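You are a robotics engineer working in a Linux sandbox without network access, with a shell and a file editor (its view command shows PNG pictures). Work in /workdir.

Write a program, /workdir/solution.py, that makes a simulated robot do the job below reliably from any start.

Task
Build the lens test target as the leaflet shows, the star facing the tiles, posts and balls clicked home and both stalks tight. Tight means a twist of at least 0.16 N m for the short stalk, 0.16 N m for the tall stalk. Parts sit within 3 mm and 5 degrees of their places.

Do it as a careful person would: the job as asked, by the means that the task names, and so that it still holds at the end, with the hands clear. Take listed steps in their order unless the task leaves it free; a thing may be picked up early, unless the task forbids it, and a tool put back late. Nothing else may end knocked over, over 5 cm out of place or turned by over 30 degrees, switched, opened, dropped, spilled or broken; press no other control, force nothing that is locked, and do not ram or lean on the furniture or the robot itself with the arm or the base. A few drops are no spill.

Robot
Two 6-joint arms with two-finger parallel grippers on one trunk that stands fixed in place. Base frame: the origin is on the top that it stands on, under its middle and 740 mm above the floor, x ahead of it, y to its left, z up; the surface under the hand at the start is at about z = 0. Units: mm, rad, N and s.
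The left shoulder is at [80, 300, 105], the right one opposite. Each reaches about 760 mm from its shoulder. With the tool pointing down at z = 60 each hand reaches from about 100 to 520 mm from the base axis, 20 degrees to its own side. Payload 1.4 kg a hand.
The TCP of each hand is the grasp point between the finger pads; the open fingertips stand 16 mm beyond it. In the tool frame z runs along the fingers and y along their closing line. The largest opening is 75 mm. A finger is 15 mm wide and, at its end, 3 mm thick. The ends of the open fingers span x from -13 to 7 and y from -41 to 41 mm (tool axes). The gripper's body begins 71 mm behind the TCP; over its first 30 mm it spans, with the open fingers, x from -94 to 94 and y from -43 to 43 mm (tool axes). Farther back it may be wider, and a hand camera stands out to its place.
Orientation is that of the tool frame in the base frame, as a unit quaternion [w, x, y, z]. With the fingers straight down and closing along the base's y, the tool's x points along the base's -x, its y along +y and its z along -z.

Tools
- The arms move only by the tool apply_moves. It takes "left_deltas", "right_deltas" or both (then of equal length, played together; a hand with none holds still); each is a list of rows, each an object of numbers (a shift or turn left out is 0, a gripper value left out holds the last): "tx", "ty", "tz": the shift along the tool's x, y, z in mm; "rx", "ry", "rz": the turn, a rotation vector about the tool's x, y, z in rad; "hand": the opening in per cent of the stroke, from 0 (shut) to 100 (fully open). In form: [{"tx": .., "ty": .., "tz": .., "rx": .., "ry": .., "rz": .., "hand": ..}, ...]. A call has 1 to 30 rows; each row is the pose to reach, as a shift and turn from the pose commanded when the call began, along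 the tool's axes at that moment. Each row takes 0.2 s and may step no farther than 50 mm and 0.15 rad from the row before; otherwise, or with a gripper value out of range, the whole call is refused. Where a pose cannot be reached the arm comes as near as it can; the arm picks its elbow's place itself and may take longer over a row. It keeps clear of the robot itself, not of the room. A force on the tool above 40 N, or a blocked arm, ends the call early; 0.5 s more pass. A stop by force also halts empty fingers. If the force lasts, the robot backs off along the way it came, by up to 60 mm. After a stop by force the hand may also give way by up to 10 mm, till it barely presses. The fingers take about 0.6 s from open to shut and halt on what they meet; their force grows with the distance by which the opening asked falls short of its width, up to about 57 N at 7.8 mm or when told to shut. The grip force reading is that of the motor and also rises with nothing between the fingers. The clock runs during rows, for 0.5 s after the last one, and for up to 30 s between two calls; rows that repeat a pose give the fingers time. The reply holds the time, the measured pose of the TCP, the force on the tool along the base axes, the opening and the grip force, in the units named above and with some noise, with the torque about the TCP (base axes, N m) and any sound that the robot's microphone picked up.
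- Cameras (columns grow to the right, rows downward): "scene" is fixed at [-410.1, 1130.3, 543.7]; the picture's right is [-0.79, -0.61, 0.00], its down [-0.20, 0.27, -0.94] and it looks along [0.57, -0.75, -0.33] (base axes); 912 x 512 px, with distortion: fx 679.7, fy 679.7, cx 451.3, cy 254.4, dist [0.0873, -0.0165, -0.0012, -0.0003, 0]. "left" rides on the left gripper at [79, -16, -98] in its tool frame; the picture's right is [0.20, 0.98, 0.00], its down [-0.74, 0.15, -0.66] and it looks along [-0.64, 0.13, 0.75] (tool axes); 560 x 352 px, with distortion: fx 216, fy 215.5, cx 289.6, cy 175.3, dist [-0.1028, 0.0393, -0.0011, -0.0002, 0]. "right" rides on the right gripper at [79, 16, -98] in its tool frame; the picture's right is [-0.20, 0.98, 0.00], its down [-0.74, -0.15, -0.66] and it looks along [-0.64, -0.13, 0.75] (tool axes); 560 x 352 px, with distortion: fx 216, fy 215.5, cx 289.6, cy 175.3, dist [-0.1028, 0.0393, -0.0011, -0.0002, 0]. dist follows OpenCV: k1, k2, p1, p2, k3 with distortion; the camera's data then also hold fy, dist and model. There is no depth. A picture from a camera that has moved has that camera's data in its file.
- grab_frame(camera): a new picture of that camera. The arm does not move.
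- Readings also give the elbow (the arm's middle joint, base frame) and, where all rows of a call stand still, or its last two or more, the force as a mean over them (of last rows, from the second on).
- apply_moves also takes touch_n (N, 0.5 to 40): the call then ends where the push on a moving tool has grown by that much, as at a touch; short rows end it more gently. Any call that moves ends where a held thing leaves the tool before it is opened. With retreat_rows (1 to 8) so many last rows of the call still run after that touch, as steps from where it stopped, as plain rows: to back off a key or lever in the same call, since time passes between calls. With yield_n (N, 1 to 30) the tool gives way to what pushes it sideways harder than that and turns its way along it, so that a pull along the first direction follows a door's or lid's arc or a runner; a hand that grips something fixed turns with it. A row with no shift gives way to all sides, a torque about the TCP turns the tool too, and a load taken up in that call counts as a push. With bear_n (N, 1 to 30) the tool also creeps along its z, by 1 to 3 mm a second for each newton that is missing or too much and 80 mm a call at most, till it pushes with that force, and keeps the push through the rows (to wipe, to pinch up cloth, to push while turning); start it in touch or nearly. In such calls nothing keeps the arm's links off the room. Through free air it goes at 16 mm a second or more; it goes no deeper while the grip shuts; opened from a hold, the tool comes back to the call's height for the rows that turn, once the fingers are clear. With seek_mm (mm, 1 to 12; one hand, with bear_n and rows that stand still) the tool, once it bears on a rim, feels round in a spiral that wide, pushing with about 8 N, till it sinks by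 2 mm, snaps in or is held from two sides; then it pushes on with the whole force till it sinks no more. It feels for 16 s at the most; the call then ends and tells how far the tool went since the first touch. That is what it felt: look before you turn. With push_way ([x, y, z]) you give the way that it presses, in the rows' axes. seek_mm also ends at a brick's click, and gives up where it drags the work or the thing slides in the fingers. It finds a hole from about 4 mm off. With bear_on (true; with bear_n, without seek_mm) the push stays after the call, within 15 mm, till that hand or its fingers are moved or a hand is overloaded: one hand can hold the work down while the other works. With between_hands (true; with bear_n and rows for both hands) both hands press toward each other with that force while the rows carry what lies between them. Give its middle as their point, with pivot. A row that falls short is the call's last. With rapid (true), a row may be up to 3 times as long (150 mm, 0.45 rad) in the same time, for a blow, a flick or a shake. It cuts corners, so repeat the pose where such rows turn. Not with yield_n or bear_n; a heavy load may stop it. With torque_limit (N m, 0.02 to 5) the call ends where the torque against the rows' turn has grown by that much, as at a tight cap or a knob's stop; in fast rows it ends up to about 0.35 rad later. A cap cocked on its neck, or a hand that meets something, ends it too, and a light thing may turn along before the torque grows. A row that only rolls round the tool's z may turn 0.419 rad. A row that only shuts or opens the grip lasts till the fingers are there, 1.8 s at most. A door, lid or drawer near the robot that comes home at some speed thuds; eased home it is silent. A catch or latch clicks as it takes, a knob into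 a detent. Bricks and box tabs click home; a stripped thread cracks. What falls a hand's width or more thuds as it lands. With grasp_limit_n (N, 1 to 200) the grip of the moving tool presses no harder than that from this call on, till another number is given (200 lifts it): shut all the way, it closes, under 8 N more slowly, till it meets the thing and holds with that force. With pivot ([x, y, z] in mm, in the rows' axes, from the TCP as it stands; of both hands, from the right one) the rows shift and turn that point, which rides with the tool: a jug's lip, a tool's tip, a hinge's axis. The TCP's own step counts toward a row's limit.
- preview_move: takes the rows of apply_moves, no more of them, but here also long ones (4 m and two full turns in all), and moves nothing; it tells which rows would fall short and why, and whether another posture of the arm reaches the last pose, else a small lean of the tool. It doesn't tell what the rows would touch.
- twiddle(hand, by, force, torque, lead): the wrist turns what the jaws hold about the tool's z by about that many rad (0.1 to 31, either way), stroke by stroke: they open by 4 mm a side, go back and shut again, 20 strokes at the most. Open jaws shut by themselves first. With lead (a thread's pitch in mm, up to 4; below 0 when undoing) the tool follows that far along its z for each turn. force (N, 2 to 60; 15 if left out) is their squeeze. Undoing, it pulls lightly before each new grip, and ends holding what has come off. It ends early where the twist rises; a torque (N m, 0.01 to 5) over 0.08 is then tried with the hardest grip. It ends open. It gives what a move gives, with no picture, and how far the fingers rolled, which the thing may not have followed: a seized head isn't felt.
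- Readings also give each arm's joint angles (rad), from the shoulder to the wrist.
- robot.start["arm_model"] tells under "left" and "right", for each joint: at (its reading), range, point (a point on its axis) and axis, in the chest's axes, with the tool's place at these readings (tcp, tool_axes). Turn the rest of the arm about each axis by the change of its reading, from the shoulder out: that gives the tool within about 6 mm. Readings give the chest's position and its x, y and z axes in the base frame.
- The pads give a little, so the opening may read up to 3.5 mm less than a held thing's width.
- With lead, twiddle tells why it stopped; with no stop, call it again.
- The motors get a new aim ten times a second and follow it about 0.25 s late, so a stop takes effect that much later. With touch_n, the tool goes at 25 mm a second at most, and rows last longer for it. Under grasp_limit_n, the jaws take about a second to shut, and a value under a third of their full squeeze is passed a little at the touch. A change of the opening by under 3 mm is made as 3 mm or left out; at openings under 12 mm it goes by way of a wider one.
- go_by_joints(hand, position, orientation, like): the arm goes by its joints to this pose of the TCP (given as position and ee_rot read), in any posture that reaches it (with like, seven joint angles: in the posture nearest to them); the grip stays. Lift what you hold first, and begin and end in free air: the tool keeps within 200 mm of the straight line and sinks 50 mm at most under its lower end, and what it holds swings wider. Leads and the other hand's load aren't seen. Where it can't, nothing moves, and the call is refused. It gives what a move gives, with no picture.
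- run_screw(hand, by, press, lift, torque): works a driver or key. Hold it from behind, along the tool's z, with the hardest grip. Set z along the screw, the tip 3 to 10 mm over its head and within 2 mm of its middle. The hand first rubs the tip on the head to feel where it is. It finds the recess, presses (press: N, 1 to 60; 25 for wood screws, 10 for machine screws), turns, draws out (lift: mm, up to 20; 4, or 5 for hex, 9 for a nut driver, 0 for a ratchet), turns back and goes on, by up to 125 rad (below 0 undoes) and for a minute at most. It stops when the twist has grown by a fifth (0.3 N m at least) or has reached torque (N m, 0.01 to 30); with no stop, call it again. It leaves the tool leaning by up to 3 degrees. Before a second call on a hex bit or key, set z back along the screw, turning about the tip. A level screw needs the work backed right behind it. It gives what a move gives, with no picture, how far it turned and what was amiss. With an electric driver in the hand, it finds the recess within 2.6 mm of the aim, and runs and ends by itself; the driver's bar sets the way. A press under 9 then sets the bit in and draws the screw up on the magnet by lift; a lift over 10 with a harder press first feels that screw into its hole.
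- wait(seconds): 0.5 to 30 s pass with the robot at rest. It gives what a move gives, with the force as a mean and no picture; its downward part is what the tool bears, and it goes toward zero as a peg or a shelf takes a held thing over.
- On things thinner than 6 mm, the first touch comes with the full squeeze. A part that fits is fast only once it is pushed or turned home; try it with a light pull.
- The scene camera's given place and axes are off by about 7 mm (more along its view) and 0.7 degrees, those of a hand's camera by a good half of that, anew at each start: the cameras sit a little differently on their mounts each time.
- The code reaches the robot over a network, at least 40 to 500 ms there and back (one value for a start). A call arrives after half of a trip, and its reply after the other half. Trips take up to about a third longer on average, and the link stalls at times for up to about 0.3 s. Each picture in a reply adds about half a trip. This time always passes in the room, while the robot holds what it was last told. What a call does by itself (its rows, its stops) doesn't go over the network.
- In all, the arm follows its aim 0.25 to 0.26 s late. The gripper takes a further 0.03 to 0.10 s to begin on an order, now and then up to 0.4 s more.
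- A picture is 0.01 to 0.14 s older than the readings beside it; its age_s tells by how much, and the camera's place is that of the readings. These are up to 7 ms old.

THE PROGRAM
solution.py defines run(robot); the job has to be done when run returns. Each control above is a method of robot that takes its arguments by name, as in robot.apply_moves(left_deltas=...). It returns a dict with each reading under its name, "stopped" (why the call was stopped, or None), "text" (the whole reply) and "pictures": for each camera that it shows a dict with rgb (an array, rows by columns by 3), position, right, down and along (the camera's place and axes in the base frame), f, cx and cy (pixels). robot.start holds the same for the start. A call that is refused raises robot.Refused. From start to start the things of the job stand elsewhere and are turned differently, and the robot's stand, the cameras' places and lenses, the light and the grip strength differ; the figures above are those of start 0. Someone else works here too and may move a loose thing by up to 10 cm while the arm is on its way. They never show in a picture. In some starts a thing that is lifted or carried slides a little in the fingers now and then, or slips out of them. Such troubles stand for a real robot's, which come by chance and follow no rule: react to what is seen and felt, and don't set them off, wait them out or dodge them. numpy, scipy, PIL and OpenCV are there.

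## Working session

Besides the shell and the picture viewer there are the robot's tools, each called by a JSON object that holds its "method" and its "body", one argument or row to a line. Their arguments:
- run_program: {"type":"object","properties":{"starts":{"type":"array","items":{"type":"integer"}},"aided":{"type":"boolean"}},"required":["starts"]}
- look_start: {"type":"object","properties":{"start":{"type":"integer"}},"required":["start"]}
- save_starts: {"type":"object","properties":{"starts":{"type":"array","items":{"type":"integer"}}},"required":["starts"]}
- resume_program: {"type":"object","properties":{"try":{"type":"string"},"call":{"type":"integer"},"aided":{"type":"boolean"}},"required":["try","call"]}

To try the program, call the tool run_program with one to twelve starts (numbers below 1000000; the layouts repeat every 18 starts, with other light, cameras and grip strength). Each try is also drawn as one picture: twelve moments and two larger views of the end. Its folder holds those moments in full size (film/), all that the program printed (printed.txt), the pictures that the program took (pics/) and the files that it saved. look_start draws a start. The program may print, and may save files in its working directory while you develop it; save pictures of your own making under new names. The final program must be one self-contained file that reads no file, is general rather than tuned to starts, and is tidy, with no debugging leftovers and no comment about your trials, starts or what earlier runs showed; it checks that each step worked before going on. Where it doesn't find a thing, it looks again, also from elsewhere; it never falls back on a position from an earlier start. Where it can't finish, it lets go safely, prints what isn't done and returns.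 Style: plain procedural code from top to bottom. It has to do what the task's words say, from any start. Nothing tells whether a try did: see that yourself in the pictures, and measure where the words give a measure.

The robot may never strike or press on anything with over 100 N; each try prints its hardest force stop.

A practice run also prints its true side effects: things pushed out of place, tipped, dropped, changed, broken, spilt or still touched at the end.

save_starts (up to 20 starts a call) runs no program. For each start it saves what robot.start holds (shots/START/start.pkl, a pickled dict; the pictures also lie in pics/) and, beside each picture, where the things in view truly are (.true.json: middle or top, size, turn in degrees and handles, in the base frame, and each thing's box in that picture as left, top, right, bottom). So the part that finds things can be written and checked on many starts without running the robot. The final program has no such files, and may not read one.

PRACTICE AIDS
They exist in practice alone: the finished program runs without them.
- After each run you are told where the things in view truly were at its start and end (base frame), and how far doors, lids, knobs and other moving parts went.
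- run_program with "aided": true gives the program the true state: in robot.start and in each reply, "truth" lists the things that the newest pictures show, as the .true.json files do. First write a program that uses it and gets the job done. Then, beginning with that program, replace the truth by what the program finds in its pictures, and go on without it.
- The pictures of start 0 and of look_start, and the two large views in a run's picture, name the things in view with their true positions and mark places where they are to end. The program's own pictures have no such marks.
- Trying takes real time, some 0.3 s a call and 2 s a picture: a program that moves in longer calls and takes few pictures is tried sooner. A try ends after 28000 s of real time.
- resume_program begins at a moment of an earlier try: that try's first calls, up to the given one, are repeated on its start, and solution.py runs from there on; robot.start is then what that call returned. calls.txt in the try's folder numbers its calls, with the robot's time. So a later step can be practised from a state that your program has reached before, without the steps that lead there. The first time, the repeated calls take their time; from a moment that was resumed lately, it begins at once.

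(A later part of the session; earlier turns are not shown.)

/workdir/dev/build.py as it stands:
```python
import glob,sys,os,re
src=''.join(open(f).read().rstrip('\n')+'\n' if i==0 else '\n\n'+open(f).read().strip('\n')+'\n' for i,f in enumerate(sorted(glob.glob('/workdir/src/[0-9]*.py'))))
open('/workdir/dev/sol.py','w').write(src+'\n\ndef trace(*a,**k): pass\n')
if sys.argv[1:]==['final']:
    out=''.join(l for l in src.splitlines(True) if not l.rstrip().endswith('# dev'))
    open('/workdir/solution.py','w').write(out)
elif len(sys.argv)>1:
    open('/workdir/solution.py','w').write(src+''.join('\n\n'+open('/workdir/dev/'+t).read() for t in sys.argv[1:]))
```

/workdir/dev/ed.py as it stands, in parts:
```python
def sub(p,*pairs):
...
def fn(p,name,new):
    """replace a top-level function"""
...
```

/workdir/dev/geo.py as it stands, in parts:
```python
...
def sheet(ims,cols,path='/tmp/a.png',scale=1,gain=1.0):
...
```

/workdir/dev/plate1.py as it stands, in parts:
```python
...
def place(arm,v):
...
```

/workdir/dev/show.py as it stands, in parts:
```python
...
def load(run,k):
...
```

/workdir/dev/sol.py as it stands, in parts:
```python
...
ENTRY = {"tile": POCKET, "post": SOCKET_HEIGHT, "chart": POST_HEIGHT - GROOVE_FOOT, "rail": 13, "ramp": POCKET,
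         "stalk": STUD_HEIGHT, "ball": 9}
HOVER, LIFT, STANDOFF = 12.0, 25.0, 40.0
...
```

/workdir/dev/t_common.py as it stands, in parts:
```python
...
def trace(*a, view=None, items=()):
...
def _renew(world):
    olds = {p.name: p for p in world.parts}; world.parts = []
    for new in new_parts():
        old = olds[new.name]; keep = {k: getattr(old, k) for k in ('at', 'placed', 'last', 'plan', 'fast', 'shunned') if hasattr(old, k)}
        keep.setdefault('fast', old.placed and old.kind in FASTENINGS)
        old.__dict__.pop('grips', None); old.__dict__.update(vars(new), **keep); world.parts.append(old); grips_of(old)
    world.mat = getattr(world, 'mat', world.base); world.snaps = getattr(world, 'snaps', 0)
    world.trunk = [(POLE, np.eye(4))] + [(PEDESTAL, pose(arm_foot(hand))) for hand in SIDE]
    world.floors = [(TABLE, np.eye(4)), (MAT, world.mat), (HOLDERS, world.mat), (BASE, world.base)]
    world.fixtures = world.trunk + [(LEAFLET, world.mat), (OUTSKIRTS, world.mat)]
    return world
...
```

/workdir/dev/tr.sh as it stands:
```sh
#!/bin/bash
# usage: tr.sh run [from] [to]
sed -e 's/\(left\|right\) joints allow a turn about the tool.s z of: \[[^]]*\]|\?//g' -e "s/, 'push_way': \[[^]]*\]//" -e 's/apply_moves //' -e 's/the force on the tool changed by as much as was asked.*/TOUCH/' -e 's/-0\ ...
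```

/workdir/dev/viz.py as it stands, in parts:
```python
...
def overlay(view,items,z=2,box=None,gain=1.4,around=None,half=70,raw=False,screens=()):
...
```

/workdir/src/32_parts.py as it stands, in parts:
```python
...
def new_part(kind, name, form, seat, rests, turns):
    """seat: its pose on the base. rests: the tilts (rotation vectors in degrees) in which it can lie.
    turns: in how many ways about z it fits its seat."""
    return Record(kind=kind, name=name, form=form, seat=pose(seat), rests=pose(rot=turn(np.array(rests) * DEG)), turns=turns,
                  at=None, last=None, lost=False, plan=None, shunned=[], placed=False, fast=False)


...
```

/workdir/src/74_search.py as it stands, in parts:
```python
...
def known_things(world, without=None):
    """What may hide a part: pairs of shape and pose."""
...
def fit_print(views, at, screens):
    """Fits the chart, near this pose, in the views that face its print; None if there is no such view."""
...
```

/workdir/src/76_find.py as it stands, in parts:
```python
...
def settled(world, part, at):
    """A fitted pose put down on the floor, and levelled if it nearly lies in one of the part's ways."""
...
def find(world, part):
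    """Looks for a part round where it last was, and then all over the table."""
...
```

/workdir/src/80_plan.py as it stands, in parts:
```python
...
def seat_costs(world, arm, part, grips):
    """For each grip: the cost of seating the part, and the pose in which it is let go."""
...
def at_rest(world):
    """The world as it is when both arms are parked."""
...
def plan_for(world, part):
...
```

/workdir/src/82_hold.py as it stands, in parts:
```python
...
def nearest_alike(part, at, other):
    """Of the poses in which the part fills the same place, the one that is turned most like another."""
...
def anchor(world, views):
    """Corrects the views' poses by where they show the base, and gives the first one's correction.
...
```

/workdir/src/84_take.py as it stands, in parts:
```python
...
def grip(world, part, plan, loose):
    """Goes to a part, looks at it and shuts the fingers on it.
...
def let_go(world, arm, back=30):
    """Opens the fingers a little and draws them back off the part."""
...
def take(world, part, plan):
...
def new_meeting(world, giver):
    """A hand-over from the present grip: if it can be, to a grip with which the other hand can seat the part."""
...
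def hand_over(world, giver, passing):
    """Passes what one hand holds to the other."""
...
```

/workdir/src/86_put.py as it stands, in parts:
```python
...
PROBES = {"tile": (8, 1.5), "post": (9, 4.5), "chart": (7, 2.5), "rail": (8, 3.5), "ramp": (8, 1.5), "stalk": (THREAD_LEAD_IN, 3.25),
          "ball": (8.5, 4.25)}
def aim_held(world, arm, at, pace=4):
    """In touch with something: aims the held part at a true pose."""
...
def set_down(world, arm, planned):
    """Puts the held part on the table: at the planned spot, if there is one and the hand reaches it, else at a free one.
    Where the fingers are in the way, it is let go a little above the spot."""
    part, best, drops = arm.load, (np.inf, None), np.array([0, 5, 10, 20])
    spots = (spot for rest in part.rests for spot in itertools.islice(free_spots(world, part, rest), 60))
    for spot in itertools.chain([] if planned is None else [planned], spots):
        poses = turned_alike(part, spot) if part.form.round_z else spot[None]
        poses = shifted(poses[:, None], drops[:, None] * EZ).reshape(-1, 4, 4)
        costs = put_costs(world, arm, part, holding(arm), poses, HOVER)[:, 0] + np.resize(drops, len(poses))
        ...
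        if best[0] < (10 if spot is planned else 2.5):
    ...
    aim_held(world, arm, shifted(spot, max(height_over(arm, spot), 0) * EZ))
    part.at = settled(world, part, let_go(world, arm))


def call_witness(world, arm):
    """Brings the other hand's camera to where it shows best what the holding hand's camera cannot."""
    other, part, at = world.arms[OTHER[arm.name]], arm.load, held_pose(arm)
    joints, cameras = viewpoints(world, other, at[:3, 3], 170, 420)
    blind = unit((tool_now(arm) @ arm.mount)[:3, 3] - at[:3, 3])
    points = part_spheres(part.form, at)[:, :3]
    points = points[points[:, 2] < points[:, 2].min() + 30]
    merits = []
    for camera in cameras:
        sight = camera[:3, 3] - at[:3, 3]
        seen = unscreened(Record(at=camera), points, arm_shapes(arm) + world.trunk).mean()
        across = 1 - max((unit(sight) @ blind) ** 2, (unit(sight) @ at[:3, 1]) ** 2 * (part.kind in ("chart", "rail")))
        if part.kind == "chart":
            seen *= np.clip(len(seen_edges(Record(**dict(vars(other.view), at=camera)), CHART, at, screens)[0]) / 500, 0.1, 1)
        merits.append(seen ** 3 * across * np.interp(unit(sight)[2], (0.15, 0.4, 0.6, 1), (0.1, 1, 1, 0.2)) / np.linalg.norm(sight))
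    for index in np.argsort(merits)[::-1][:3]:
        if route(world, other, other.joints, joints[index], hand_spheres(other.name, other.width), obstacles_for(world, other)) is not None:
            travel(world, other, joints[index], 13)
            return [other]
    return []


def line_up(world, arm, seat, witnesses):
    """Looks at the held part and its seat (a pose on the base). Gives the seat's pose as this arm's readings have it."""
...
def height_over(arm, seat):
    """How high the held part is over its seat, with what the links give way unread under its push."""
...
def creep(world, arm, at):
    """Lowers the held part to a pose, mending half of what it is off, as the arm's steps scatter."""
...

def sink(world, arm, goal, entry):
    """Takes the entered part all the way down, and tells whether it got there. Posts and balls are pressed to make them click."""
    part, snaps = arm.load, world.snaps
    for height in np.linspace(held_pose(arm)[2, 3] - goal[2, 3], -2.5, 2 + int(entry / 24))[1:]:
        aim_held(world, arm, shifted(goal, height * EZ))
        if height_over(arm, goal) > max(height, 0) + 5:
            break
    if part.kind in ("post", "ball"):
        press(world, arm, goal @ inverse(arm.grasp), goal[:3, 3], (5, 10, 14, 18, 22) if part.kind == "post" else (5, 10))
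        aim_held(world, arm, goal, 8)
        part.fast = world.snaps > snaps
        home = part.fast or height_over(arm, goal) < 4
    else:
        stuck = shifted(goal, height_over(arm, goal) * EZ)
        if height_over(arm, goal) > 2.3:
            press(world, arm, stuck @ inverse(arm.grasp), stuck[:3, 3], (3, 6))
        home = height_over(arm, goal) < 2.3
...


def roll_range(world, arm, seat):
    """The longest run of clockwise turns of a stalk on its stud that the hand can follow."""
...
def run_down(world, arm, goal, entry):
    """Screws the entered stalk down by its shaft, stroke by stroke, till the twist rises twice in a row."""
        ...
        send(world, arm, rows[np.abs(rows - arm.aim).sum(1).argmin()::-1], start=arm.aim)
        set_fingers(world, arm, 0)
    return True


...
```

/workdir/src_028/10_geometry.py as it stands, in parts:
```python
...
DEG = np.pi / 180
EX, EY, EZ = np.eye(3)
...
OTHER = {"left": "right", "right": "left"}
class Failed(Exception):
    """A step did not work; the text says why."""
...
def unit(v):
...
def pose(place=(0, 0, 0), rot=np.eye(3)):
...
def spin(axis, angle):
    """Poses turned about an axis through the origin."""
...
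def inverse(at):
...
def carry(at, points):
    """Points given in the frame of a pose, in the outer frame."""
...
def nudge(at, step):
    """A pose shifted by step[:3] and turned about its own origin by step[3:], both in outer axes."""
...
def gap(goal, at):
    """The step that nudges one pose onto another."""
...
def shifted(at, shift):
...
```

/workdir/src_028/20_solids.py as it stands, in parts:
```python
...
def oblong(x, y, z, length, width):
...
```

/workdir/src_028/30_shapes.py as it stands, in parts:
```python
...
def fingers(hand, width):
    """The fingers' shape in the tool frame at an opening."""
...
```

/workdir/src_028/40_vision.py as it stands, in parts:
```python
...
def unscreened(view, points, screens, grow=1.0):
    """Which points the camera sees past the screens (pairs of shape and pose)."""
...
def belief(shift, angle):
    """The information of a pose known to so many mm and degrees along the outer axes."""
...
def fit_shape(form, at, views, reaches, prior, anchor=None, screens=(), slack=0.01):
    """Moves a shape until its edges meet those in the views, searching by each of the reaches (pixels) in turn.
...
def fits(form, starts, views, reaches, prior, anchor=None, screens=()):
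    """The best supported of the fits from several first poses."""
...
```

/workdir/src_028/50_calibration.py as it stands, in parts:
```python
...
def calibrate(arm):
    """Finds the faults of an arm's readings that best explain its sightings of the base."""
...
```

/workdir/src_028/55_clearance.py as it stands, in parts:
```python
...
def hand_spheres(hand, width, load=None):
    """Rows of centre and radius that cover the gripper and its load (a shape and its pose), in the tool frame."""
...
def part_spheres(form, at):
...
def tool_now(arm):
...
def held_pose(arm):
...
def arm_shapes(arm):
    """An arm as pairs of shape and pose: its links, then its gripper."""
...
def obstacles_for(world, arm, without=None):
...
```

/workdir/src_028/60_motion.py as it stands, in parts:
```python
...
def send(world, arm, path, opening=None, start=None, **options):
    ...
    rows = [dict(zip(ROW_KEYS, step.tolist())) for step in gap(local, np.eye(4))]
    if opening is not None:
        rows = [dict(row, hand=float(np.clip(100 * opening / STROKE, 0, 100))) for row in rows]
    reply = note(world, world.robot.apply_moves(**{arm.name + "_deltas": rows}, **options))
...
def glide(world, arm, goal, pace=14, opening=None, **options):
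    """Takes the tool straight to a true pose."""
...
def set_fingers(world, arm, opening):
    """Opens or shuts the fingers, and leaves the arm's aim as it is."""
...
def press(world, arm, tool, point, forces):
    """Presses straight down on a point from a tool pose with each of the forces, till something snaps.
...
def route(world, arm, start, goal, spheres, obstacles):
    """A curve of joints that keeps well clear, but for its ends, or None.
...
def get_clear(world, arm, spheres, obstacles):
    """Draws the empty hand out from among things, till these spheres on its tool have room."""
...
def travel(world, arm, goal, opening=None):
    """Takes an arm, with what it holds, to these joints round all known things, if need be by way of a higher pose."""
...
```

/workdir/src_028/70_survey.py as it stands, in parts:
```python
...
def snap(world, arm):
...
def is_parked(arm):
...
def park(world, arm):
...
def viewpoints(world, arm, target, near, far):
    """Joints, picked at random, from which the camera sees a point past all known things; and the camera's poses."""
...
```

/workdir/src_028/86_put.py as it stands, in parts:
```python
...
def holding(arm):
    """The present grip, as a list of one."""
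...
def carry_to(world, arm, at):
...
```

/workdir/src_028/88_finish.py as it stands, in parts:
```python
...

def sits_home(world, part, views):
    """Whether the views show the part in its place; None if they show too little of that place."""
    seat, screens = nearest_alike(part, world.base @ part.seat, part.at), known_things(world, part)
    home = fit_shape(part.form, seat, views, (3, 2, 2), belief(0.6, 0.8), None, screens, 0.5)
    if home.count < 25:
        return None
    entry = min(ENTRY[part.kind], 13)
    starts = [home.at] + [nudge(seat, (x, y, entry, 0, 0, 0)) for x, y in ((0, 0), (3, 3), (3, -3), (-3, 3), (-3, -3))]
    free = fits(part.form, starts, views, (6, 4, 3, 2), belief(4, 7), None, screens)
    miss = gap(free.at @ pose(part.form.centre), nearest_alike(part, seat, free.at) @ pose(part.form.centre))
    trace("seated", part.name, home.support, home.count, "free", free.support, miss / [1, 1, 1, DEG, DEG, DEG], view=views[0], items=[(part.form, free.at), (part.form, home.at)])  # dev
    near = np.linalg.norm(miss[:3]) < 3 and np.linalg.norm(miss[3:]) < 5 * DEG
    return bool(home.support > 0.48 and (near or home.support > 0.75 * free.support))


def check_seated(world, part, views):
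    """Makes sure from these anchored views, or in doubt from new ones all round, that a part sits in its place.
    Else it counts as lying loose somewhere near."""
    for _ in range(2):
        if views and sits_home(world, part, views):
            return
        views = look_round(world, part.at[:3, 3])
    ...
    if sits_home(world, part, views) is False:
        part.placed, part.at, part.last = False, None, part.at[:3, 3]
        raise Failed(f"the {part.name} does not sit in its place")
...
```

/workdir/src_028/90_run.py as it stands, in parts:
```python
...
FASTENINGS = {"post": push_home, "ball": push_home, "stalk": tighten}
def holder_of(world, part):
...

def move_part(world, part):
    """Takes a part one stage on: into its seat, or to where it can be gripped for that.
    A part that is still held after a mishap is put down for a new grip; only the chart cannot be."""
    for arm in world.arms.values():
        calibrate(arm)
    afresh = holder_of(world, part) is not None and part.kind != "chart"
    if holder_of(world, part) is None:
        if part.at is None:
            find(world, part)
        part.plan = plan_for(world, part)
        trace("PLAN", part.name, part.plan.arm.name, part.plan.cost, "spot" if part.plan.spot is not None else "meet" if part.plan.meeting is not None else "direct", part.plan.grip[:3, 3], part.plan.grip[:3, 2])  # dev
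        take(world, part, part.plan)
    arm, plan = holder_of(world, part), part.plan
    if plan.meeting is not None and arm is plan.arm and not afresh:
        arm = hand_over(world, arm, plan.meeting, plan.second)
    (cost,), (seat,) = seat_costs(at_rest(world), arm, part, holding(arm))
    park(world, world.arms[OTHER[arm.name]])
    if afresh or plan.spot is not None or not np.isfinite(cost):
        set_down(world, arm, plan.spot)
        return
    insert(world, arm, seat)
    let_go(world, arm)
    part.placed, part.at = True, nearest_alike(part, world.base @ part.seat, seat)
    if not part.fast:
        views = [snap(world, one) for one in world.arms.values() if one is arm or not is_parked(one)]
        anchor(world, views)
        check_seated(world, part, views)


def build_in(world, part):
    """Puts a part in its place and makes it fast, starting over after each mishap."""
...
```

```bash
cd /workdir/dev; export OMP_NUM_THREADS=1; python3 - <<'E'
from ed import *
fn('86_put.py','call_witness','''def call_witness(world, arm):
    """Brings the other hand's camera to where it shows best what the holding hand's camera cannot."""
    other, part, at = world.arms[OTHER[arm.name]], arm.load, held_pose(arm)
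    joints, cameras = viewpoints(world, other, at[:3, 3], 170, 420)
    blind = unit((tool_now(arm) @ arm.mount)[:3, 3] - at[:3, 3])
    points, screens = part_spheres(part.form, at)[:, :3], arm_shapes(arm) + world.trunk
    points = points[points[:, 2] < points[:, 2].min() + (90 if part.kind == "chart" else 30)]
    merits = []
    for camera in cameras:
        sight, local = camera[:3, 3] - at[:3, 3], carry(inverse(camera), points)
        seen = unscreened(Record(at=camera), points, screens + [(fingers(other.name, 13), camera @ inverse(other.mount))])
        seen &= (np.abs(local[:, :2]) < local[:, 2:] * (1.2, 0.75)).all(1)
        across = 1 - max((unit(sight) @ blind) ** 2, (unit(sight) @ at[:3, 1]) ** 2 * (part.kind == "rail"))
        if part.kind == "chart":
            across = np.interp(-unit(sight) @ at[:3, 0], (0.35, 0.6, 0.8, 1), (0, 1, 1, 0.6))
        merits.append(seen.mean() ** 3 * across * np.interp(unit(sight)[2], (0.15, 0.4, 0.6, 1), (0.1, 1, 1, 0.2)) / np.linalg.norm(sight))
    for index in np.argsort(merits)[::-1][:3]:
        if route(world, other, other.joints, joints[index], hand_spheres(other.name, other.width), obstacles_for(world, other)) is not None:
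            travel(world, other, joints[index], 13)
            return [other]
    return []
''')
fn('86_put.py','enter','''def foot_height(arm, seat):
    """How high the highest corner of the held part's foot is over its seat; inf if a corner is off to a side."""
    corners = oblong(0, 0, 0, *(arm.load.form.high - arm.load.form.low)[:2])
    misses = carry(held_pose(arm), corners) - carry(seat, corners)
    trace("foot", misses[:, 2], np.abs(misses[:, :2]).max(0))  # dev
    return misses[:, 2].max() if np.abs(misses[:, :2]).max() < 4.5 else np.inf


def enter(world, arm, goal, entry):
    """Lowers the held part a little way into the mouth of its seat, and tells whether it got there."""
    depth, enough = PROBES[arm.load.kind]
    glide(world, arm, shifted(goal, (entry + 8) * EZ) @ inverse(arm.grasp))
    for height in (6, 4, 2, -depth):
        creep(world, arm, shifted(goal, (entry + height) * EZ))
    return height_over(arm, goal) < entry - enough
''')
fn('86_put.py','sink','''def sink(world, arm, goal, entry):
    """Takes the entered part down as far as it goes, and eases the hand. Posts and balls are pressed to make them click."""
    part, snaps = arm.load, world.snaps
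    for height in np.linspace(held_pose(arm)[2, 3] - goal[2, 3], -2.5, 2 + int(entry / 24))[1:]:
        aim_held(world, arm, shifted(goal, height * EZ))
        if height_over(arm, goal) > max(height, 0) + 5:
            break
    if part.kind in FASTENINGS:
        press(world, arm, goal @ inverse(arm.grasp), goal[:3, 3], (5, 10, 14, 18, 22) if part.kind == "post" else (5, 10))
        part.fast = world.snaps > snaps
    elif height_over(arm, goal) > 4:
        stuck = shifted(goal, height_over(arm, goal) * EZ)
        press(world, arm, stuck @ inverse(arm.grasp), stuck[:3, 3], (3, 6))
    left = 0 if part.kind in FASTENINGS else max(held_pose(arm)[2, 3] - goal[2, 3], 0)
    aim_held(world, arm, shifted(goal, left * EZ), 8)
''')
sub('86_put.py',('''        set_fingers(world, arm, 0)
    return True
''','''        set_fingers(world, arm, 0)
'''))
fn('86_put.py','insert','''def try_seat(world, arm, seat, goal, entry, witnesses):
    """One try to get the held part home. As parts can swing in the fingers unfelt, pictures have the last word."""
    part = arm.load
    if not enter(world, arm, goal, entry):
        return False
    if part.kind == "stalk":
        run_down(world, arm, goal, entry)
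        return True
    if part.kind == "chart":
        goal = line_up(world, arm, seat, witnesses)
        if foot_height(arm, goal) > entry - PROBES["chart"][1]:
            return False
    sink(world, arm, goal, entry)
    if part.kind in FASTENINGS:
        return part.fast or height_over(arm, goal) < 4
    return part.kind == "tile" and height_over(arm, goal) < 3.3 or foot_height(arm, line_up(world, arm, seat, witnesses)) < 0.65 * entry


def insert(world, arm, seat):
    """Lowers the held part into its seat; seat may be a pose above it, from which the part slides home.
    Where it meets the rim, both hands look again and it is tried a little to each side."""
    part, witnesses = arm.load, []
    entry = (world.base @ part.seat)[2, 3] + ENTRY[part.kind] - seat[2, 3]
    if part.kind == "stalk":
        seat = seat @ spin(EZ, roll_range(at_rest(world), arm, seat)[0])
    carry_to(world, arm, shifted(seat, (entry + HOVER) * EZ))
    seat = inverse(world.base) @ seat
    for attempt in range(16):
        if attempt in (6, 11) or not witnesses and attempt in (0, 1, 3)[part.kind == "tile":]:
            witnesses = call_witness(world, arm) or witnesses
        goal = line_up(world, arm, seat, witnesses)
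        aside = 0.6 * np.sqrt(max(attempt - 1, 0)) * np.array([np.cos(2.4 * attempt), np.sin(2.4 * attempt), np.sin(1.7 * attempt)])
        aside *= 0.5 if part.kind == "chart" else 1
        if try_seat(world, arm, seat, nudge(goal, np.r_[aside[:2], 0, 0, 0, 0.4 * aside[2] / part.form.radius]), entry, witnesses):
            return
        aim_held(world, arm, shifted(goal, (entry + 8) * EZ), 6)
    raise Failed(f"the {part.name} does not go in")
''')
fn('88_finish.py','sits_home','''def sits_home(world, part, views):
    """Whether the views show the part in its place; None if they show too little of that place."""
    seat, screens = nearest_alike(part, world.base @ part.seat, part.at), known_things(world, part)

    def near(at):
        miss = gap(at @ pose(part.form.centre), nearest_alike(part, seat, at) @ pose(part.form.centre))
        trace("miss", part.name, miss / [1, 1, 1, DEG, DEG, DEG])  # dev
        return np.linalg.norm(miss[:3]) < 3 and np.linalg.norm(miss[3:]) < 5 * DEG

    if part.kind == "chart":
        seen = fit_print(views, seat, screens)
        if seen: trace("seated", part.name, seen.support, seen.count, view=views[0], items=[(part.form, seen.at)])  # dev
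        return seen and bool(seen.support > 0.5 and near(seen.at))
    home = fit_shape(part.form, seat, views, (3, 2, 2), belief(0.6, 0.8), None, screens, 0.5)
    if home.count < 25:
        return None
    starts = [home.at] + [nudge(seat, (x, y, ENTRY[part.kind], 0, 0, 0)) for x, y in ((0, 0), (3, 3), (3, -3), (-3, 3), (-3, -3))]
    free = fits(part.form, starts, views, (6, 4, 3, 2), belief(4, 7), None, screens)
    trace("seated", part.name, home.support, home.count, "free", free.support, view=views[0], items=[(part.form, free.at), (part.form, home.at)])  # dev
    return bool(home.support > 0.48 and (near(free.at) or home.support > 0.75 * free.support))
''')
sub('88_finish.py',("part.placed, part.at, part.last = False, None, part.at[:3, 3]","part.placed, part.lost, part.last = False, True, part.at[:3, 3]"))
fn('90_run.py','move_part','''def move_part(world, part):
    """Takes a part one stage on: into its seat, or to where it can be gripped for that.
    A part that is still held after a mishap gets a new grip: the chart from the other hand, any other on the table."""
    for arm in world.arms.values():
        calibrate(arm)
    arm, spot = holder_of(world, part), None
    afresh = arm is not None
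    if not afresh:
        if part.at is None or part.lost:
            find(world, part)
        plan = plan_for(world, part)
        trace("PLAN", part.name, plan.arm.name, plan.cost, "spot" if plan.spot is not None else "meet" if plan.passing else "direct", plan.grip[:3, 3], plan.grip[:3, 2])  # dev
        take(world, part, plan)
        arm, spot = hand_over(world, plan.arm, plan.passing) if plan.passing else plan.arm, plan.spot
    elif part.kind == "chart":
        arm, afresh = hand_over(world, arm, new_meeting(world, arm)), False
    (cost,), (seat,) = seat_costs(at_rest(world), arm, part, holding(arm))
    park(world, world.arms[OTHER[arm.name]])
    if afresh or spot is not None or not np.isfinite(cost):
        if part.kind != "chart":
            set_down(world, arm, spot)
        return
    insert(world, arm, seat)
    let_go(world, arm)
    part.placed, part.at, part.lost = True, nearest_alike(part, world.base @ part.seat, seat), False
    if not part.fast:
        views = [snap(world, one) for one in world.arms.values() if one is arm or not is_parked(one)]
        anchor(world, views)
        check_seated(world, part, views)
''')
sub('32_parts.py',("lost=False, plan=None, ","lost=False, "))
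E
sed -i "s/'last', 'plan', 'fast'/'last', 'lost', 'fast'/" t_common.py; cat p0.py
```

```text
from d2 import *
_t=open('/workdir/dev/t_common.py').read();exec(_t[_t.index('def _renew'):_t.index('def _load')])
def pit(g): return round(np.arccos(-g[2,2].clip(-1,1))/DEG)
def prep(n):
    w,V=det(n)
    for p in w.parts: p.placed=False
    _renew(w)
    for a in w.arms.values(): a.joints=mirrored(a.name,PARKED)
    for p in w.parts:
        if p.name in HOLDER_PLACES: p.at=pose(np.r_[p.at[:2,3],MAT_TOP],w.base[:3,:3])
        elif p.at is not None: p.at=settled(w,p,p.at)
    return w
if __name__=='__main__':
  for n in map(int,sys.argv[1:]):
    w=prep(n);out=[];t=time.time()
    for p in w.parts:
        if p.at is None: continue
        try:
            t1=time.time();pl=plan_for(w,p);t1=time.time()-t1
            (pl.cost>2 or pl.spot is not None) and out.append('%s:%s%.1f/%d%s%s'%(p.name[:2]+p.kind[:1],pl.arm.name[0].upper(),pl.cost,pit(inverse(pl.grasp)),'*' if pl.spot is not None else '>%d'%pit(p.grips.at[pl.second]) if pl.meeting is not None else '','(%ds)'%t1 if t1>6 else ''))
        except Failed as e: out.append(p.name+' FAIL')
        p.at=w.base@p.seat
    print(n,'%ds'%(time.time()-t),w.base[:2,3].round(),' '.join(out),flush=True)
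```

```bash
cd /workdir/dev; export OMP_NUM_THREADS=1; python3 - <<'E'
from ed import *
sub('86_put.py',("    part.at = settled(world, part, let_go(world, arm))","    part.at, part.lost = settled(world, part, let_go(world, arm)), False"))
E
sed -i "s/'>%d'%pit(p.grips.at\[pl.second\]) if pl.meeting is not None/'>%d[%d,%d]'%(pit(p.grips.at[pl.passing.second]),standoff(p,inverse(pl.grasp)),standoff(p,p.grips.at[pl.passing.second])) if pl.passing/" p0.py; python3 build.py; (python3 p0.py 0 1 2 3 4 5 6 7 8 > /tmp/p0a.txt 2>&1 &) ; timeout 570 python3 p0.py 9 10 11 12 13 14 15 16 17 > /tmp/p0b.txt 2>&1; cat /tmp/p0a.txt /tmp/p0b.txt
```

```text
0 6s [373. 130.] stc:R7.9/60 rar:L3.0/40 shs:R5.4/90>0[40,50] tas:R4.3/80>0[40,50]
1 9s [371. -15.] stc:R9.1/20>60[80,80] rar:R2.5/30 rar:R4.1/0* tas:R4.8/80>0[40,50]
2 10s [ 386. -265.] stc:R14.3/10>100[40,40] rar:R8.5/0>70[40,60]
3 7s [375. 135.] stc:R7.7/60 rar:L2.7/30 rar:R4.7/0* tas:R4.5/80>0[40,50]
4 12s [371. -24.] yet:L6.8/40* stc:R9.4/20>60[80,80] rar:L3.1/40 tas:R5.0/30*
5 7s [374.  28.] stc:R7.8/30>60[80,80] rar:R2.9/40 rar:R5.7/15* shs:L4.6/40* tas:R4.6/80>0[40,50]
6 29s [369.  34.] stc:R7.3/20>60[80,80] shs:R11.0/130>0[40,50](21s) tas:L5.5/50*
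7 8s [332.  78.] stc:R3.3/60 shs:R5.3/100>0[40,50] tas:R4.5/90>0[40,50] mib:R6.1/90*
8 13s [336. -22.] blt:L2.2/40 yet:L9.8/30 stc:R7.2/20>50[80,60] tas:R4.7/80>0[40,50] grb:R4.1/70
9 9s [380.  31.] yet:L5.1/40* stc:R8.4/20>60[80,80] rar:L3.2/40 shs:L4.5/30* tas:L5.2/50*
10 31s [383. -75.] stc:R10.8/0>70[80,70] rar:R2.7/40 rar:R5.0/30* shs:R7.0/80>0[40,50](21s) tas:R5.6/0* mib:R2.2/50
11 19s [377. 131.] blt:L5.1/40* stc:R7.5/60 rar:L4.9/40 shs:R8.7/110>0[40,50](9s) tas:L4.9/30* mib:R5.0/50*
12 19s [377.  30.] stc:R7.8/20>60[80,80] rar:L2.6/40 shs:R6.5/130>0[40,50](10s) tas:R4.6/80>0[40,50] grb:L5.7/57
13 14s [370.  18.] stc:R8.0/20>60[80,80] rar:R4.4/0* shs:R5.3/90>0[40,50] tas:R5.1/30*(6s)
14 9s [384.  32.] stc:R8.6/20>60[80,80] rar:L2.2/40 rar:R4.6/0* shs:L4.6/40* tas:R5.0/90>0[40,50]
15 14s [376.  87.] stc:R6.7/30>60[80,80] rar:L2.3/40 shs:L4.3/30* tas:L4.8/40* mib:L6.4/90*
16 16s [379. -68.] grt:R2.1/30 grt:L2.3/40 stc:R10.0/0>70[80,70] rar:R5.3/30>60[40,60] shs:R7.7/120>0[40,50](8s) tas:R5.4/80>0[40,60]
17 9s [377.  80.] stc:R6.6/30>60[80,80] rar:R5.3/0 shs:R5.4/90>0[40,50] tas:L4.9/40*
```

```bash
cd /workdir/dev; export OMP_NUM_THREADS=1; python3 - <<'E'
from ed import *
sub('60_motion.py',("    if opening is not None:\n        get_clear(","    if arm.load is None:\n        get_clear("))
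E
echo '{"resume":"/workdir/runs/028_start26/w/460.pkl","upto":12}' > cfg.json; python3 build.py t_common.py t_full.py
```

```text
(no output)
```

{"method": "resume_program", "body": {
  "try": "028_start26",
  "call": 460
}}

```text
start 26: the program ran to its end; ended at 949 s after 76 calls; force stops 0; side effects: none; picture: runs/029_start26/film.png
truly, at the start (base frame, mm): target base middle [330.0, -20.0, 24.0], turned -90.0 degrees; white tile middle [373.0, 383.0, 17.0], turned -55.0 degrees; grey tile middle [175.0, 256.0, 17.0], turned -117.0 degrees; black tile middle [474.0, 227.0, 14.0], turned -62.0 degrees; teal tile middle [381.0, 323.0, 17.0], turned -163.0 degrees; purple tile middle [393.0, 178.0, 17.0], turned 19.0 degrees; yellow tile middle [133.0, 304.0, 13.0], turned 98.0 degrees; red tile middle [286.0, 196.0, 17.0], turned 133.0 degrees; green tile middle [310.0, 377.0, 17.0], turned -118.0 degrees; blue tile middle [218.0, 165.0, 17.0], turned 122.0 degrees; star chart middle [432.0, -290.0, 59.0], turned -90.0 degrees; orange rail middle [132.0, -5.0, 13.0], turned 51.0 degrees; focus ramp middle [288.0, -420.0, 42.0], turned -143.0 degrees; grooved post middle [370.0, -220.0, 74.0], turned -90.0 degrees; grooved post middle [370.0, -285.0, 74.0], turned -90.0 degrees; short stalk middle [295.0, -220.0, 35.0], turned -90.0 degrees
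truly, at the end (base frame, mm): target base middle [330.0, -20.0, 24.0], turned -90.0 degrees; white tile middle [349.0, 26.0, 30.0], turned -90.0 degrees; grey tile middle [348.0, -20.0, 30.0], turned 89.0 degrees; black tile middle [348.0, -66.0, 30.0], turned 1.0 degrees; teal tile middle [303.0, 26.0, 30.0], turned -180.0 degrees; purple tile middle [302.0, -20.0, 30.0], turned 0.0 degrees; yellow tile middle [302.0, -67.0, 30.0], turned -90.0 degrees; blue tile middle [256.0, -66.0, 30.0], turned -180.0 degrees; star chart middle [410.0, -20.0, 93.0], turned -90.0 degrees; orange rail middle [410.0, -21.0, 152.0], turned 90.0 degrees; focus ramp middle [288.0, -420.0, 42.0], turned -143.0 degrees; grooved post middle [410.0, 65.0, 94.0], turned -90.0 degrees; grooved post middle [410.0, -105.0, 94.0], turned -89.0 degrees; short stalk middle [295.0, -220.0, 35.0], turned -90.0 degrees; mirror ball middle [172.0, -201.0, 25.0], turned -80.0 degrees; tall stalk middle [266.0, -330.0, 18.0], turned -159.0 degrees
Stopped: enough.
Not done: ramp, short stalk, tall stalk, mirror ball, grey ball.
```

```bash
cd /workdir/dev; W=170 ./tr.sh 029_start26 460 560 | grep -v "settle" | head -80
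```

```text
460 == saved star chart
460 PLAN star chart right 6.46 meet [0 -68.6 54.4] [0.0 0.3 -0.9]
461 get clear 2
464 spot star chart 0.19 0.71 [2.6 -0.7 1.2 -0.9 -1.8 -0.4] <v1>
466    > {'touch_n': 12} F [2.8 -0.1 2.1] w 20.40 
469 in hand 0.82 87 [-0.4 -0.3 -0.2 0 0.3 0] free 0.85 [0.0 -1.4 -2.4 -0.2 0.1 -0.2] <v2>
471 in hand 0.70 81 [0.1 0.2 0.7 0.3 -0.1 -0.1] free 0.72 [-5.3 -0.6 2.9 -3.4 1.2 -7.7] <v3>
474 spot star chart 0.20 0.81 [0.2 1.1 -0.5 0.2 -0.7 0.6] <v4>
476    > {'touch_n': 12} F [-1.6 -0.4 1.9] w 19.90 
482 in hand 0.69 109 [0.5 0.2 0.2 0.1 -0.4 -0.1] free 0.76 [1.1 4.5 0.2 0 -0.8 -0.1] <v5>
487 base 0.85 74 [-1.3 -1.3 0.3 -0.2 0 0] <v6>
487 base 0.72 645 [0.8 -0.6 0.4 0 0.1 -0.4] <v7>
487 print 0.90 603 [0.5 1.8 -1.1 0.4 -0.2 0.3]
487 witness <v8>
488   creep [0.3 -0.7 -2.0 -0.3 -0.2 0.1]
489   creep [-0.3 -0.6 -2.0 -0.2 -0.1 0.1]
490   creep [0.1 0.4 -1.7 0.1 -0.1 0]
491   creep [-0.1 1.3 -9.7 0.3 0.2 -0.1]
492 over [0.6 -1.1 97.4 -0.3 -0.3 0.2] F [3.7 -0.7 2.1] -> 97.43
494 base 0.80 64 [-0.6 -0.4 0.2 -0.1 0.2 0.1] <v9>
494 base 0.72 636 [0.8 -1.0 0.3 -0.1 0 -0.3] <v10>
494 print 0.90 593 [0.8 3.4 -5.8 2.6 0.1 0]
494 witness <v11>
494 foot [88.9 94.7 94.7 88.9] [0.8 1.2]
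495 over [0.3 0 72.6 0.2 -0.1 0.1] F [7.0 -2.0 3.7] -> 73.71
496 over [1.3 -0.4 53.8 0.1 -0.1 0.2] F [6.8 -1.9 2.7] -> 54.28
497 over [0.9 -0.1 34.7 0.2 0 0.3] F [5.9 -1.1 2.1] -> 34.76
498 over [1.0 -0.1 16.5 0.1 0 0.3] F [5.5 -2.3 0.5] -> 16.54
499 over [1.0 -0.2 -0.2 0 -0.1 0.3] F [5.1 -1.5 4.7] -> 1.49
499 over [1.0 -0.2 -0.2 0 -0.1 0.3] F [5.1 -1.5 4.7] -> 1.49
502 base 0.73 262 [-0.4 -0.5 0.7 0.2 0.2 0.1] <v12>
502 base 0.72 507 [0.6 -1.3 0.3 -0.1 -0.1 -0.2] <v13>
502 print 0.91 500 [-0.5 -0.4 0.5 0.3 0.1 0.1]
502 witness <v14>
502 foot [0.1 0.2 0.2 0.1] [0.9 0.7]
506 base 0.75 235 [0.0 0.1 0.7 0.1 -0.1 0] <v15>
506 base 0.70 519 [0.6 -1.2 0.2 -0.1 -0.1 -0.2] <v16>
506 seated star chart 0.91 533 <v17>
506 miss star chart [-0.1 -0.2 0.2 0.2 -0.2 0.3]
506 == saved rail
506 PLAN rail left 1.43 direct [0 14.2 14.8] [0 0.6 -0.8]
510 spot rail 0.55 0.86 [-2.0 -2.9 -1.0 -1.5 -0.6 -0.3] <v18>
512    > {'touch_n': 12} F [0.9 3.8 3.8] w 36.00 
515 in hand 0.88 112 [0.7 1.5 1.6 0.9 0 0.4] free 0.90 [0.8 1.6 1.7 1.1 0.1 0.5] <v19>
519 base 0.84 153 [-0.8 -0.9 -0.4 0 0.1 -0.3] <v20>
519 base 0.79 281 [1.0 -1.1 -0.8 0 -0.1 -0.1] <v21>
519 in hand 0.87 324 [-0.1 0.4 0.2 0 1.2 0] free 0.85 [-0.2 0.6 0.3 0.1 1.2 0.1] <v22>
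519 witness <v23>
520   creep [-0.9 0.1 0.1 -0.1 -0.2 -0.2]
521   creep [-0.5 0.3 -1.3 -0.2 -0.3 -0.2]
522   creep [0.4 0.3 -3.3 0.2 -0.1 0]
523   creep [-0.2 0.5 -11.3 0.2 0.1 -0.1]
524 over [-0.5 0 3.2 0.2 0.4 0.1] F [6.5 -3.2 2.9] -> 3.68
525 over [-0.4 -0.2 0.6 -0.3 -0.2 0] F [7.8 -3.0 8.0] -> 3.68
525 over [-0.4 -0.2 0.6 -0.3 -0.2 0] F [7.8 -3.0 8.0] -> 3.68
528 base 0.81 141 [-0.7 -0.9 -0.5 0 0.1 -0.2] <v24>
528 base 0.71 239 [-0.3 0.4 2.9 0.6 0.2 -0.3] <v25>
528 in hand 0.44 303 [0.3 0.9 -0.3 0.9 -1.7 0.1] free 0.68 [0.7 -0.2 -2.6 0.3 0 1.3] <v26>
528 SLID
528 witness <v27>
528 foot [-1.4 -2.1 -1.7 -1.0] [2.3 1.3]
532 base 0.79 142 [-0.5 -0.6 0 -0.1 0.1 -0.1] <v28>
532 base 0.77 194 [0.7 -0.7 -0.2 0.1 0 -0.1] <v29>
532 seated rail 0.90 367 free 0.88 <v30>
532 miss rail [-0.7 -0.3 0.4 0 -0.2 -0.1]
532 get clear 1
536 == saved end
```

```bash
cd /workdir/dev; python3 ov.py stalk 026 027 028 | cut -c1-300; python3 ov.py post 026 027 028 | cut -c1-300; python3 ov.py ball 026 027 028 | cut -c1-300; grep -n "saved\|TROUB" ../runs/027_start23/trace.txt | tail -14
```

```text
026_start18 5.3(6) | 4.1(1)
026_start19 
026_start20 
026_start22 
027_start21 4.2(1) | 4.8(2)
027_start23 0.8(5) | 4.8(5) | 5.5(5)
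027_start24 4.5(3) | 0.9(5) | 5.0(4)
027_start25 4.4(0) | 11.3(13) 10.2(13) 10.3(15) 11.7(15) 11.4(16) 11.4(17) 11.1(14) 11.8(17) 10.9(14) | 2.3(13) | 4.4(1)
028_start26 
028_start27 
028_start28 
028_start29 
026_start18 4.4(0) | 4.5(1)
026_start19 3.0(2) | 4.1(1)
026_start20 3.2(0) | 2.2(4)
026_start22 4.5(0) | 8.2(3) 9.8(6) 9.0(3) 1.8(-1)
027_start21 3.3(2) | 13.9(11) 12.6(8) 6.8(2)
027_start23 3.6(1) | 4.4(1)
027_start24 5.1(0) | 11.2(6) 11.7(6) 10.0(4) 10.0(6) 3.3(1)
027_start25 6.2(3) 6.9(0) 9.2(7) 9.1(7) 3.1(0) | 2.6(6) | 5.9(1)
028_start26 4.3(0) | 2.8(0)
028_start27 4.1(3)
028_start28 4.9(0) | 2.9(0)
028_start29 5.6(1) | 13.6(11) 4.3(1)
026_start18 12.1(7) 3.7(2) 9.6(4) 8.8(3) 1.6(0) 2.5(2) 11.5(7) 3.3(1) 11.1(5) | -0.6(0) | 11.9(6) 11.1(7) 0.9(1) 5.0(2) 1.6(1) 8.3(2) 10.1(6) 2.4(1) 9.9(6) | -1.3(1) | 11.9(7) 2.9(1) 9.8(4) 13.3(9) 10.5(4) 9.1(3) 11.6(5) 10.0(6) 10.0(5) | -1.3(2) | 2.3(1) 3.2(1) 1.9(1) 3.3(2) 11.4(6) 10.2(4) 11.9(7)
026_start19 
026_start20 
026_start22 
027_start21 2.7(1) | 10.2(4) 10.2(5) 10.5(6) 1.9(2)
027_start23 1.4(1) | 11.3(7) 3.1(1)
027_start24 1.6(2) | 2.7(3)
027_start25 10.5(11) 2.0(1)
028_start26 
028_start27 
028_start28 
028_start29 
286:289 == saved right post
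309:317 == saved left post
334:346 == saved star chart
374:395 == saved rail
400:421 == saved ramp
411:436 == saved ramp
415:440 TROUBLE ramp the ramp is not where it was
416:440 == saved ramp
442:472 == saved short stalk
453:488 == saved short stalk
494:646 == saved tall stalk
553:925 == saved mirror ball
586:963 == saved grey ball
643:1022 == saved end
```

```bash
cd /workdir/dev; grep -n "saved\|TROUB" ../runs/027_start25/trace.txt | tail -18 | cut -c1-100; awk '/saved tall stalk/{c++} c==1' ../runs/027_start25/trace.txt | grep -v "settle\|creep" | cut -c1-170 | head -50
```

```text
814:1013 TROUBLE mirror ball the mirror ball does not click home
815:1013 == saved mirror ball
853:1039 TROUBLE mirror ball the mirror ball does not click home
854:1039 == saved mirror ball
892:1065 TROUBLE mirror ball the mirror ball does not click home
893:1065 == saved mirror ball
931:1089 TROUBLE mirror ball the mirror ball does not click home
932:1089 == saved mirror ball
972:1117 TROUBLE mirror ball the mirror ball does not click home
973:1117 == saved mirror ball
1011:1143 TROUBLE mirror ball the mirror ball does not click home
1012:1143 == saved mirror ball
1054:1171 TROUBLE mirror ball the mirror ball does not click home
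1055:1171 == saved mirror ball
1097:1200 TROUBLE mirror ball the mirror ball does not click home
1098:1200 == saved mirror ball
1136:1225 TROUBLE mirror ball the mirror ball does not click home
1138:1226 == saved end
659 == saved tall stalk
659 PLAN tall stalk right 4.45 meet [-7.0 -0.0 6.0] [1.0 0.0 -0.0]
662 spot tall stalk 0.23 0.54 [-3.2 2.7 2.1 1.9 3.9 -0.6] <v132>
664    > apply_moves {'touch_n': 12} F [-0.5 0.0 1.5] w 42.00 right joints allow a turn about the tool's z of: [1.396, -2.793]
668 in hand 0.66 97 [0.2 0.2 -0.1 0.1 0.2 -0.1] free 0.76 [-3.8 1.6 -3.6 -2.0 -4.2 0.6] <v133>
670 in hand 0.57 98 [0.1 0.0 0.1 0.0 -0.0 0.0] free 0.60 [-4.2 -1.6 1.1 -1.6 1.8 -3.5] <v134>
672 spot tall stalk 0.39 0.58 [1.0 1.2 -0.6 -0.3 -1.5 1.5] <v135>
674    > apply_moves {'touch_n': 12} F [0.1 1.4 1.0] w 28.80 left joints allow a turn about the tool's z of: [3.665, -0.524]
680 in hand 0.58 100 [-0.2 -0.3 -0.3 -0.0 -0.2 0.2] free 0.59 [0.9 -0.8 -1.1 0.0 -0.4 0.5] <v136>
685 base 0.69 326 [2.6 -1.9 -0.5 0.0 -0.1 0.1] <v137>
685 base 0.71 327 [3.2 -2.4 0.2 0.2 -0.1 0.1] <v138>
685 in hand 0.60 190 [0.3 -0.8 -2.1 -1.6 -0.8 0.0] free 0.67 [0.5 -0.9 -2.4 -2.3 -1.4 0.0] <v139>
685 SLID
685 witness <v140>
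690 over [0.4 0.5 9.0 0.1 -0.6 0.2] F [0.2 -0.6 13.5] -> 11.32
693 base 0.69 332 [2.6 -0.6 -0.8 0.2 -0.1 0.2] <v141>
693 base 0.71 298 [3.2 -2.7 0.5 0.1 -0.1 0.1] <v142>
693 in hand 0.66 192 [-0.1 -0.1 -0.5 0.1 0.2 0.0] free 0.67 [-0.0 -0.1 -0.5 0.1 0.2 -0.0] <v143>
693 witness <v144>
698 over [0.1 -1.4 7.9 -0.4 -0.6 -0.2] F [0.9 0.1 13.5] -> 10.22
704 over [0.8 -0.0 7.6 -0.5 -0.7 0.1] F [0.7 -1.8 15.2] -> 10.26
710 over [-0.1 1.3 8.9 -0.0 -0.3 0.0] F [1.8 -3.9 15.7] -> 11.67
713 base 0.68 322 [2.4 -0.7 0.1 0.2 0.0 0.2] <v145>
713 base 0.69 296 [3.3 -2.8 0.4 0.1 -0.2 0.1] <v146>
713 in hand 0.66 190 [0.5 -1.4 -0.3 -1.0 -0.2 -0.0] free 0.66 [0.5 -1.4 -0.3 -1.0 -0.2 -0.0] <v147>
713 witness <v148>
718 over [2.6 -1.6 8.5 -0.5 -1.0 0.2] F [-0.7 -0.1 16.4] -> 11.39
724 over [2.9 -0.9 8.2 -0.7 -1.3 -0.1] F [-0.1 -1.7 17.4] -> 11.39
730 over [1.7 0.3 8.6 -0.4 -0.6 -0.1] F [-1.6 -2.3 14.7] -> 11.11
733 base 0.70 331 [2.3 -1.0 0.0 0.0 -0.0 0.1] <v149>
733 base 0.73 299 [3.4 -2.7 0.5 0.2 -0.2 0.1] <v150>
733 in hand 0.68 190 [0.5 -1.3 -0.4 -0.9 -0.3 0.0] free 0.68 [0.5 -1.3 -0.3 -0.9 -0.3 0.0] <v151>
733 witness <v152>
738 over [1.1 -0.3 8.7 -0.1 -1.0 0.0] F [3.5 -4.5 17.4] -> 11.78
744 over [2.1 -0.7 8.3 -0.5 -0.8 0.2] F [-5.9 0.9 14.6] -> 10.89
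750 over [-0.1 0.3 8.9 0.0 -0.0 0.1] F [2.8 -1.6 13.4] -> 11.13
753 base 0.70 333 [2.0 -0.8 -0.5 0.1 0.1 0.2] <v153>
753 base 0.71 303 [3.3 -2.7 0.6 0.2 -0.2 0.1] <v154>
753 in hand 0.69 191 [0.6 -1.5 -0.6 -0.9 -0.2 -0.0] free 0.69 [0.6 -1.5 -0.6 -0.9 -0.3 -0.0] <v155>
753 witness <v156>
758 over [1.9 -0.5 8.5 -0.4 -0.8 0.1] F [-1.8 0.1 17.3] -> 11.58
764 over [1.7 -1.1 8.7 -0.5 -1.0 0.2] F [1.7 -2.7 16.6] -> 11.63
770 over [1.5 -0.4 9.0 -0.1 -0.9 0.1] F [-0.3 1.6 14.5] -> 11.54
773 base 0.70 327 [1.3 -1.9 -0.2 0.1 0.1 -0.0] <v157>
773 base 0.70 295 [3.3 -2.8 0.5 0.2 -0.1 0.1] <v158>
773 in hand 0.69 189 [0.6 -1.5 -0.5 -1.0 -0.2 -0.0] free 0.69 [0.6 -1.5 -0.5 -1.0 -0.2 0.0] <v159>
773 witness <v160>
778 over [1.8 -0.9 9.4 -0.5 -0.9 -0.2] F [-1.3 0.7 16.5] -> 12.35
784 over [0.8 -0.7 9.2 -0.3 -0.4 0.1] F [-0.6 0.3 14.0] -> 11.59
790 over [2.3 -0.8 9.0 -0.4 -0.9 0.2] F [-2.0 0.9 17.4] -> 12.10
```

```bash
cd /workdir/dev; export OMP_NUM_THREADS=1; python3 show.py 027_start25 145 147 148 156 -z 2.4 -crop 110 2>&1 | tail -3;  python3 - <<'E'
from show import *
ims=[]
for k in (147,148,155,156):
    v,items,tool=load('027_start25',k)
    c=carry(items[-1][1],(0,0,20))
    ims.append(overlay(v,items,z=4.5,around=c,half=55));ims.append(overlay(v,[],z=4.5,around=c,half=55))
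sheet(ims,4)
E
```

```text
(no output)
```

View /tmp/a.png

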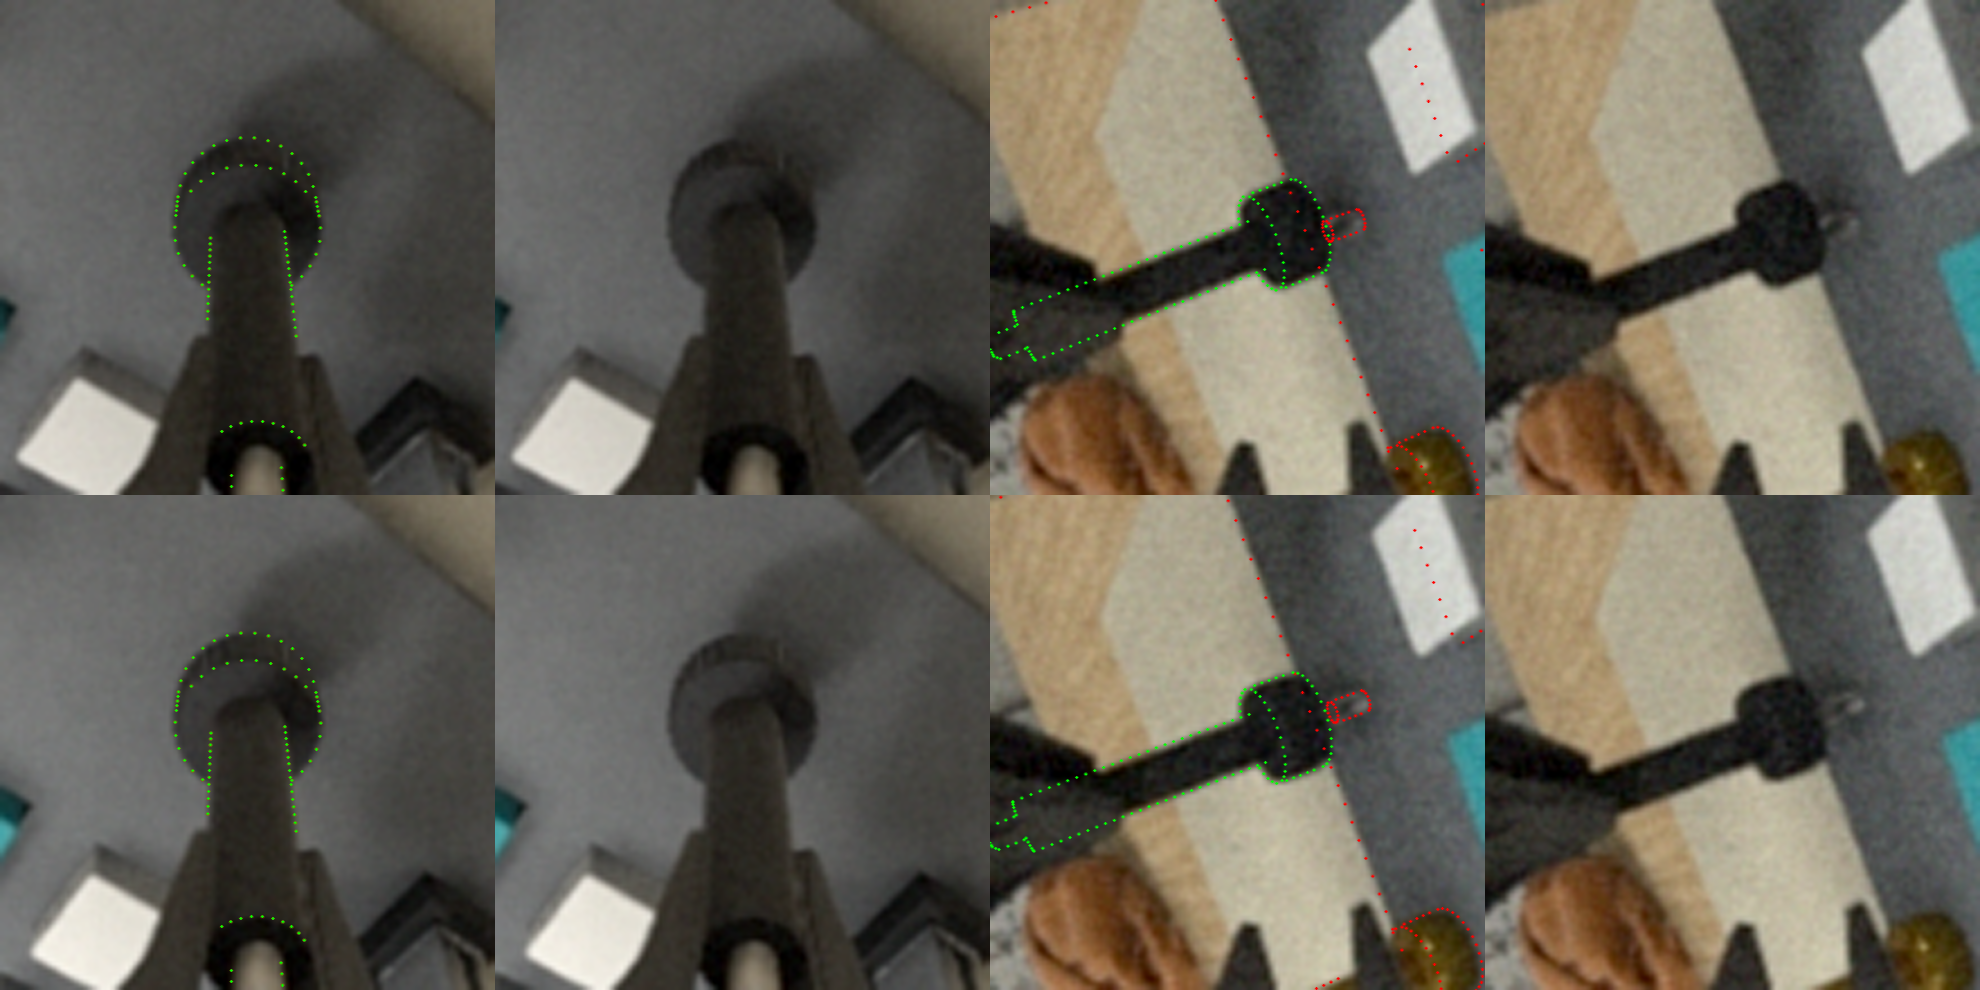

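```bash
cd /workdir/dev; echo '{}' > cfg.json; python3 build.py t_common.py t_full.py
```

```text
(no output)
```

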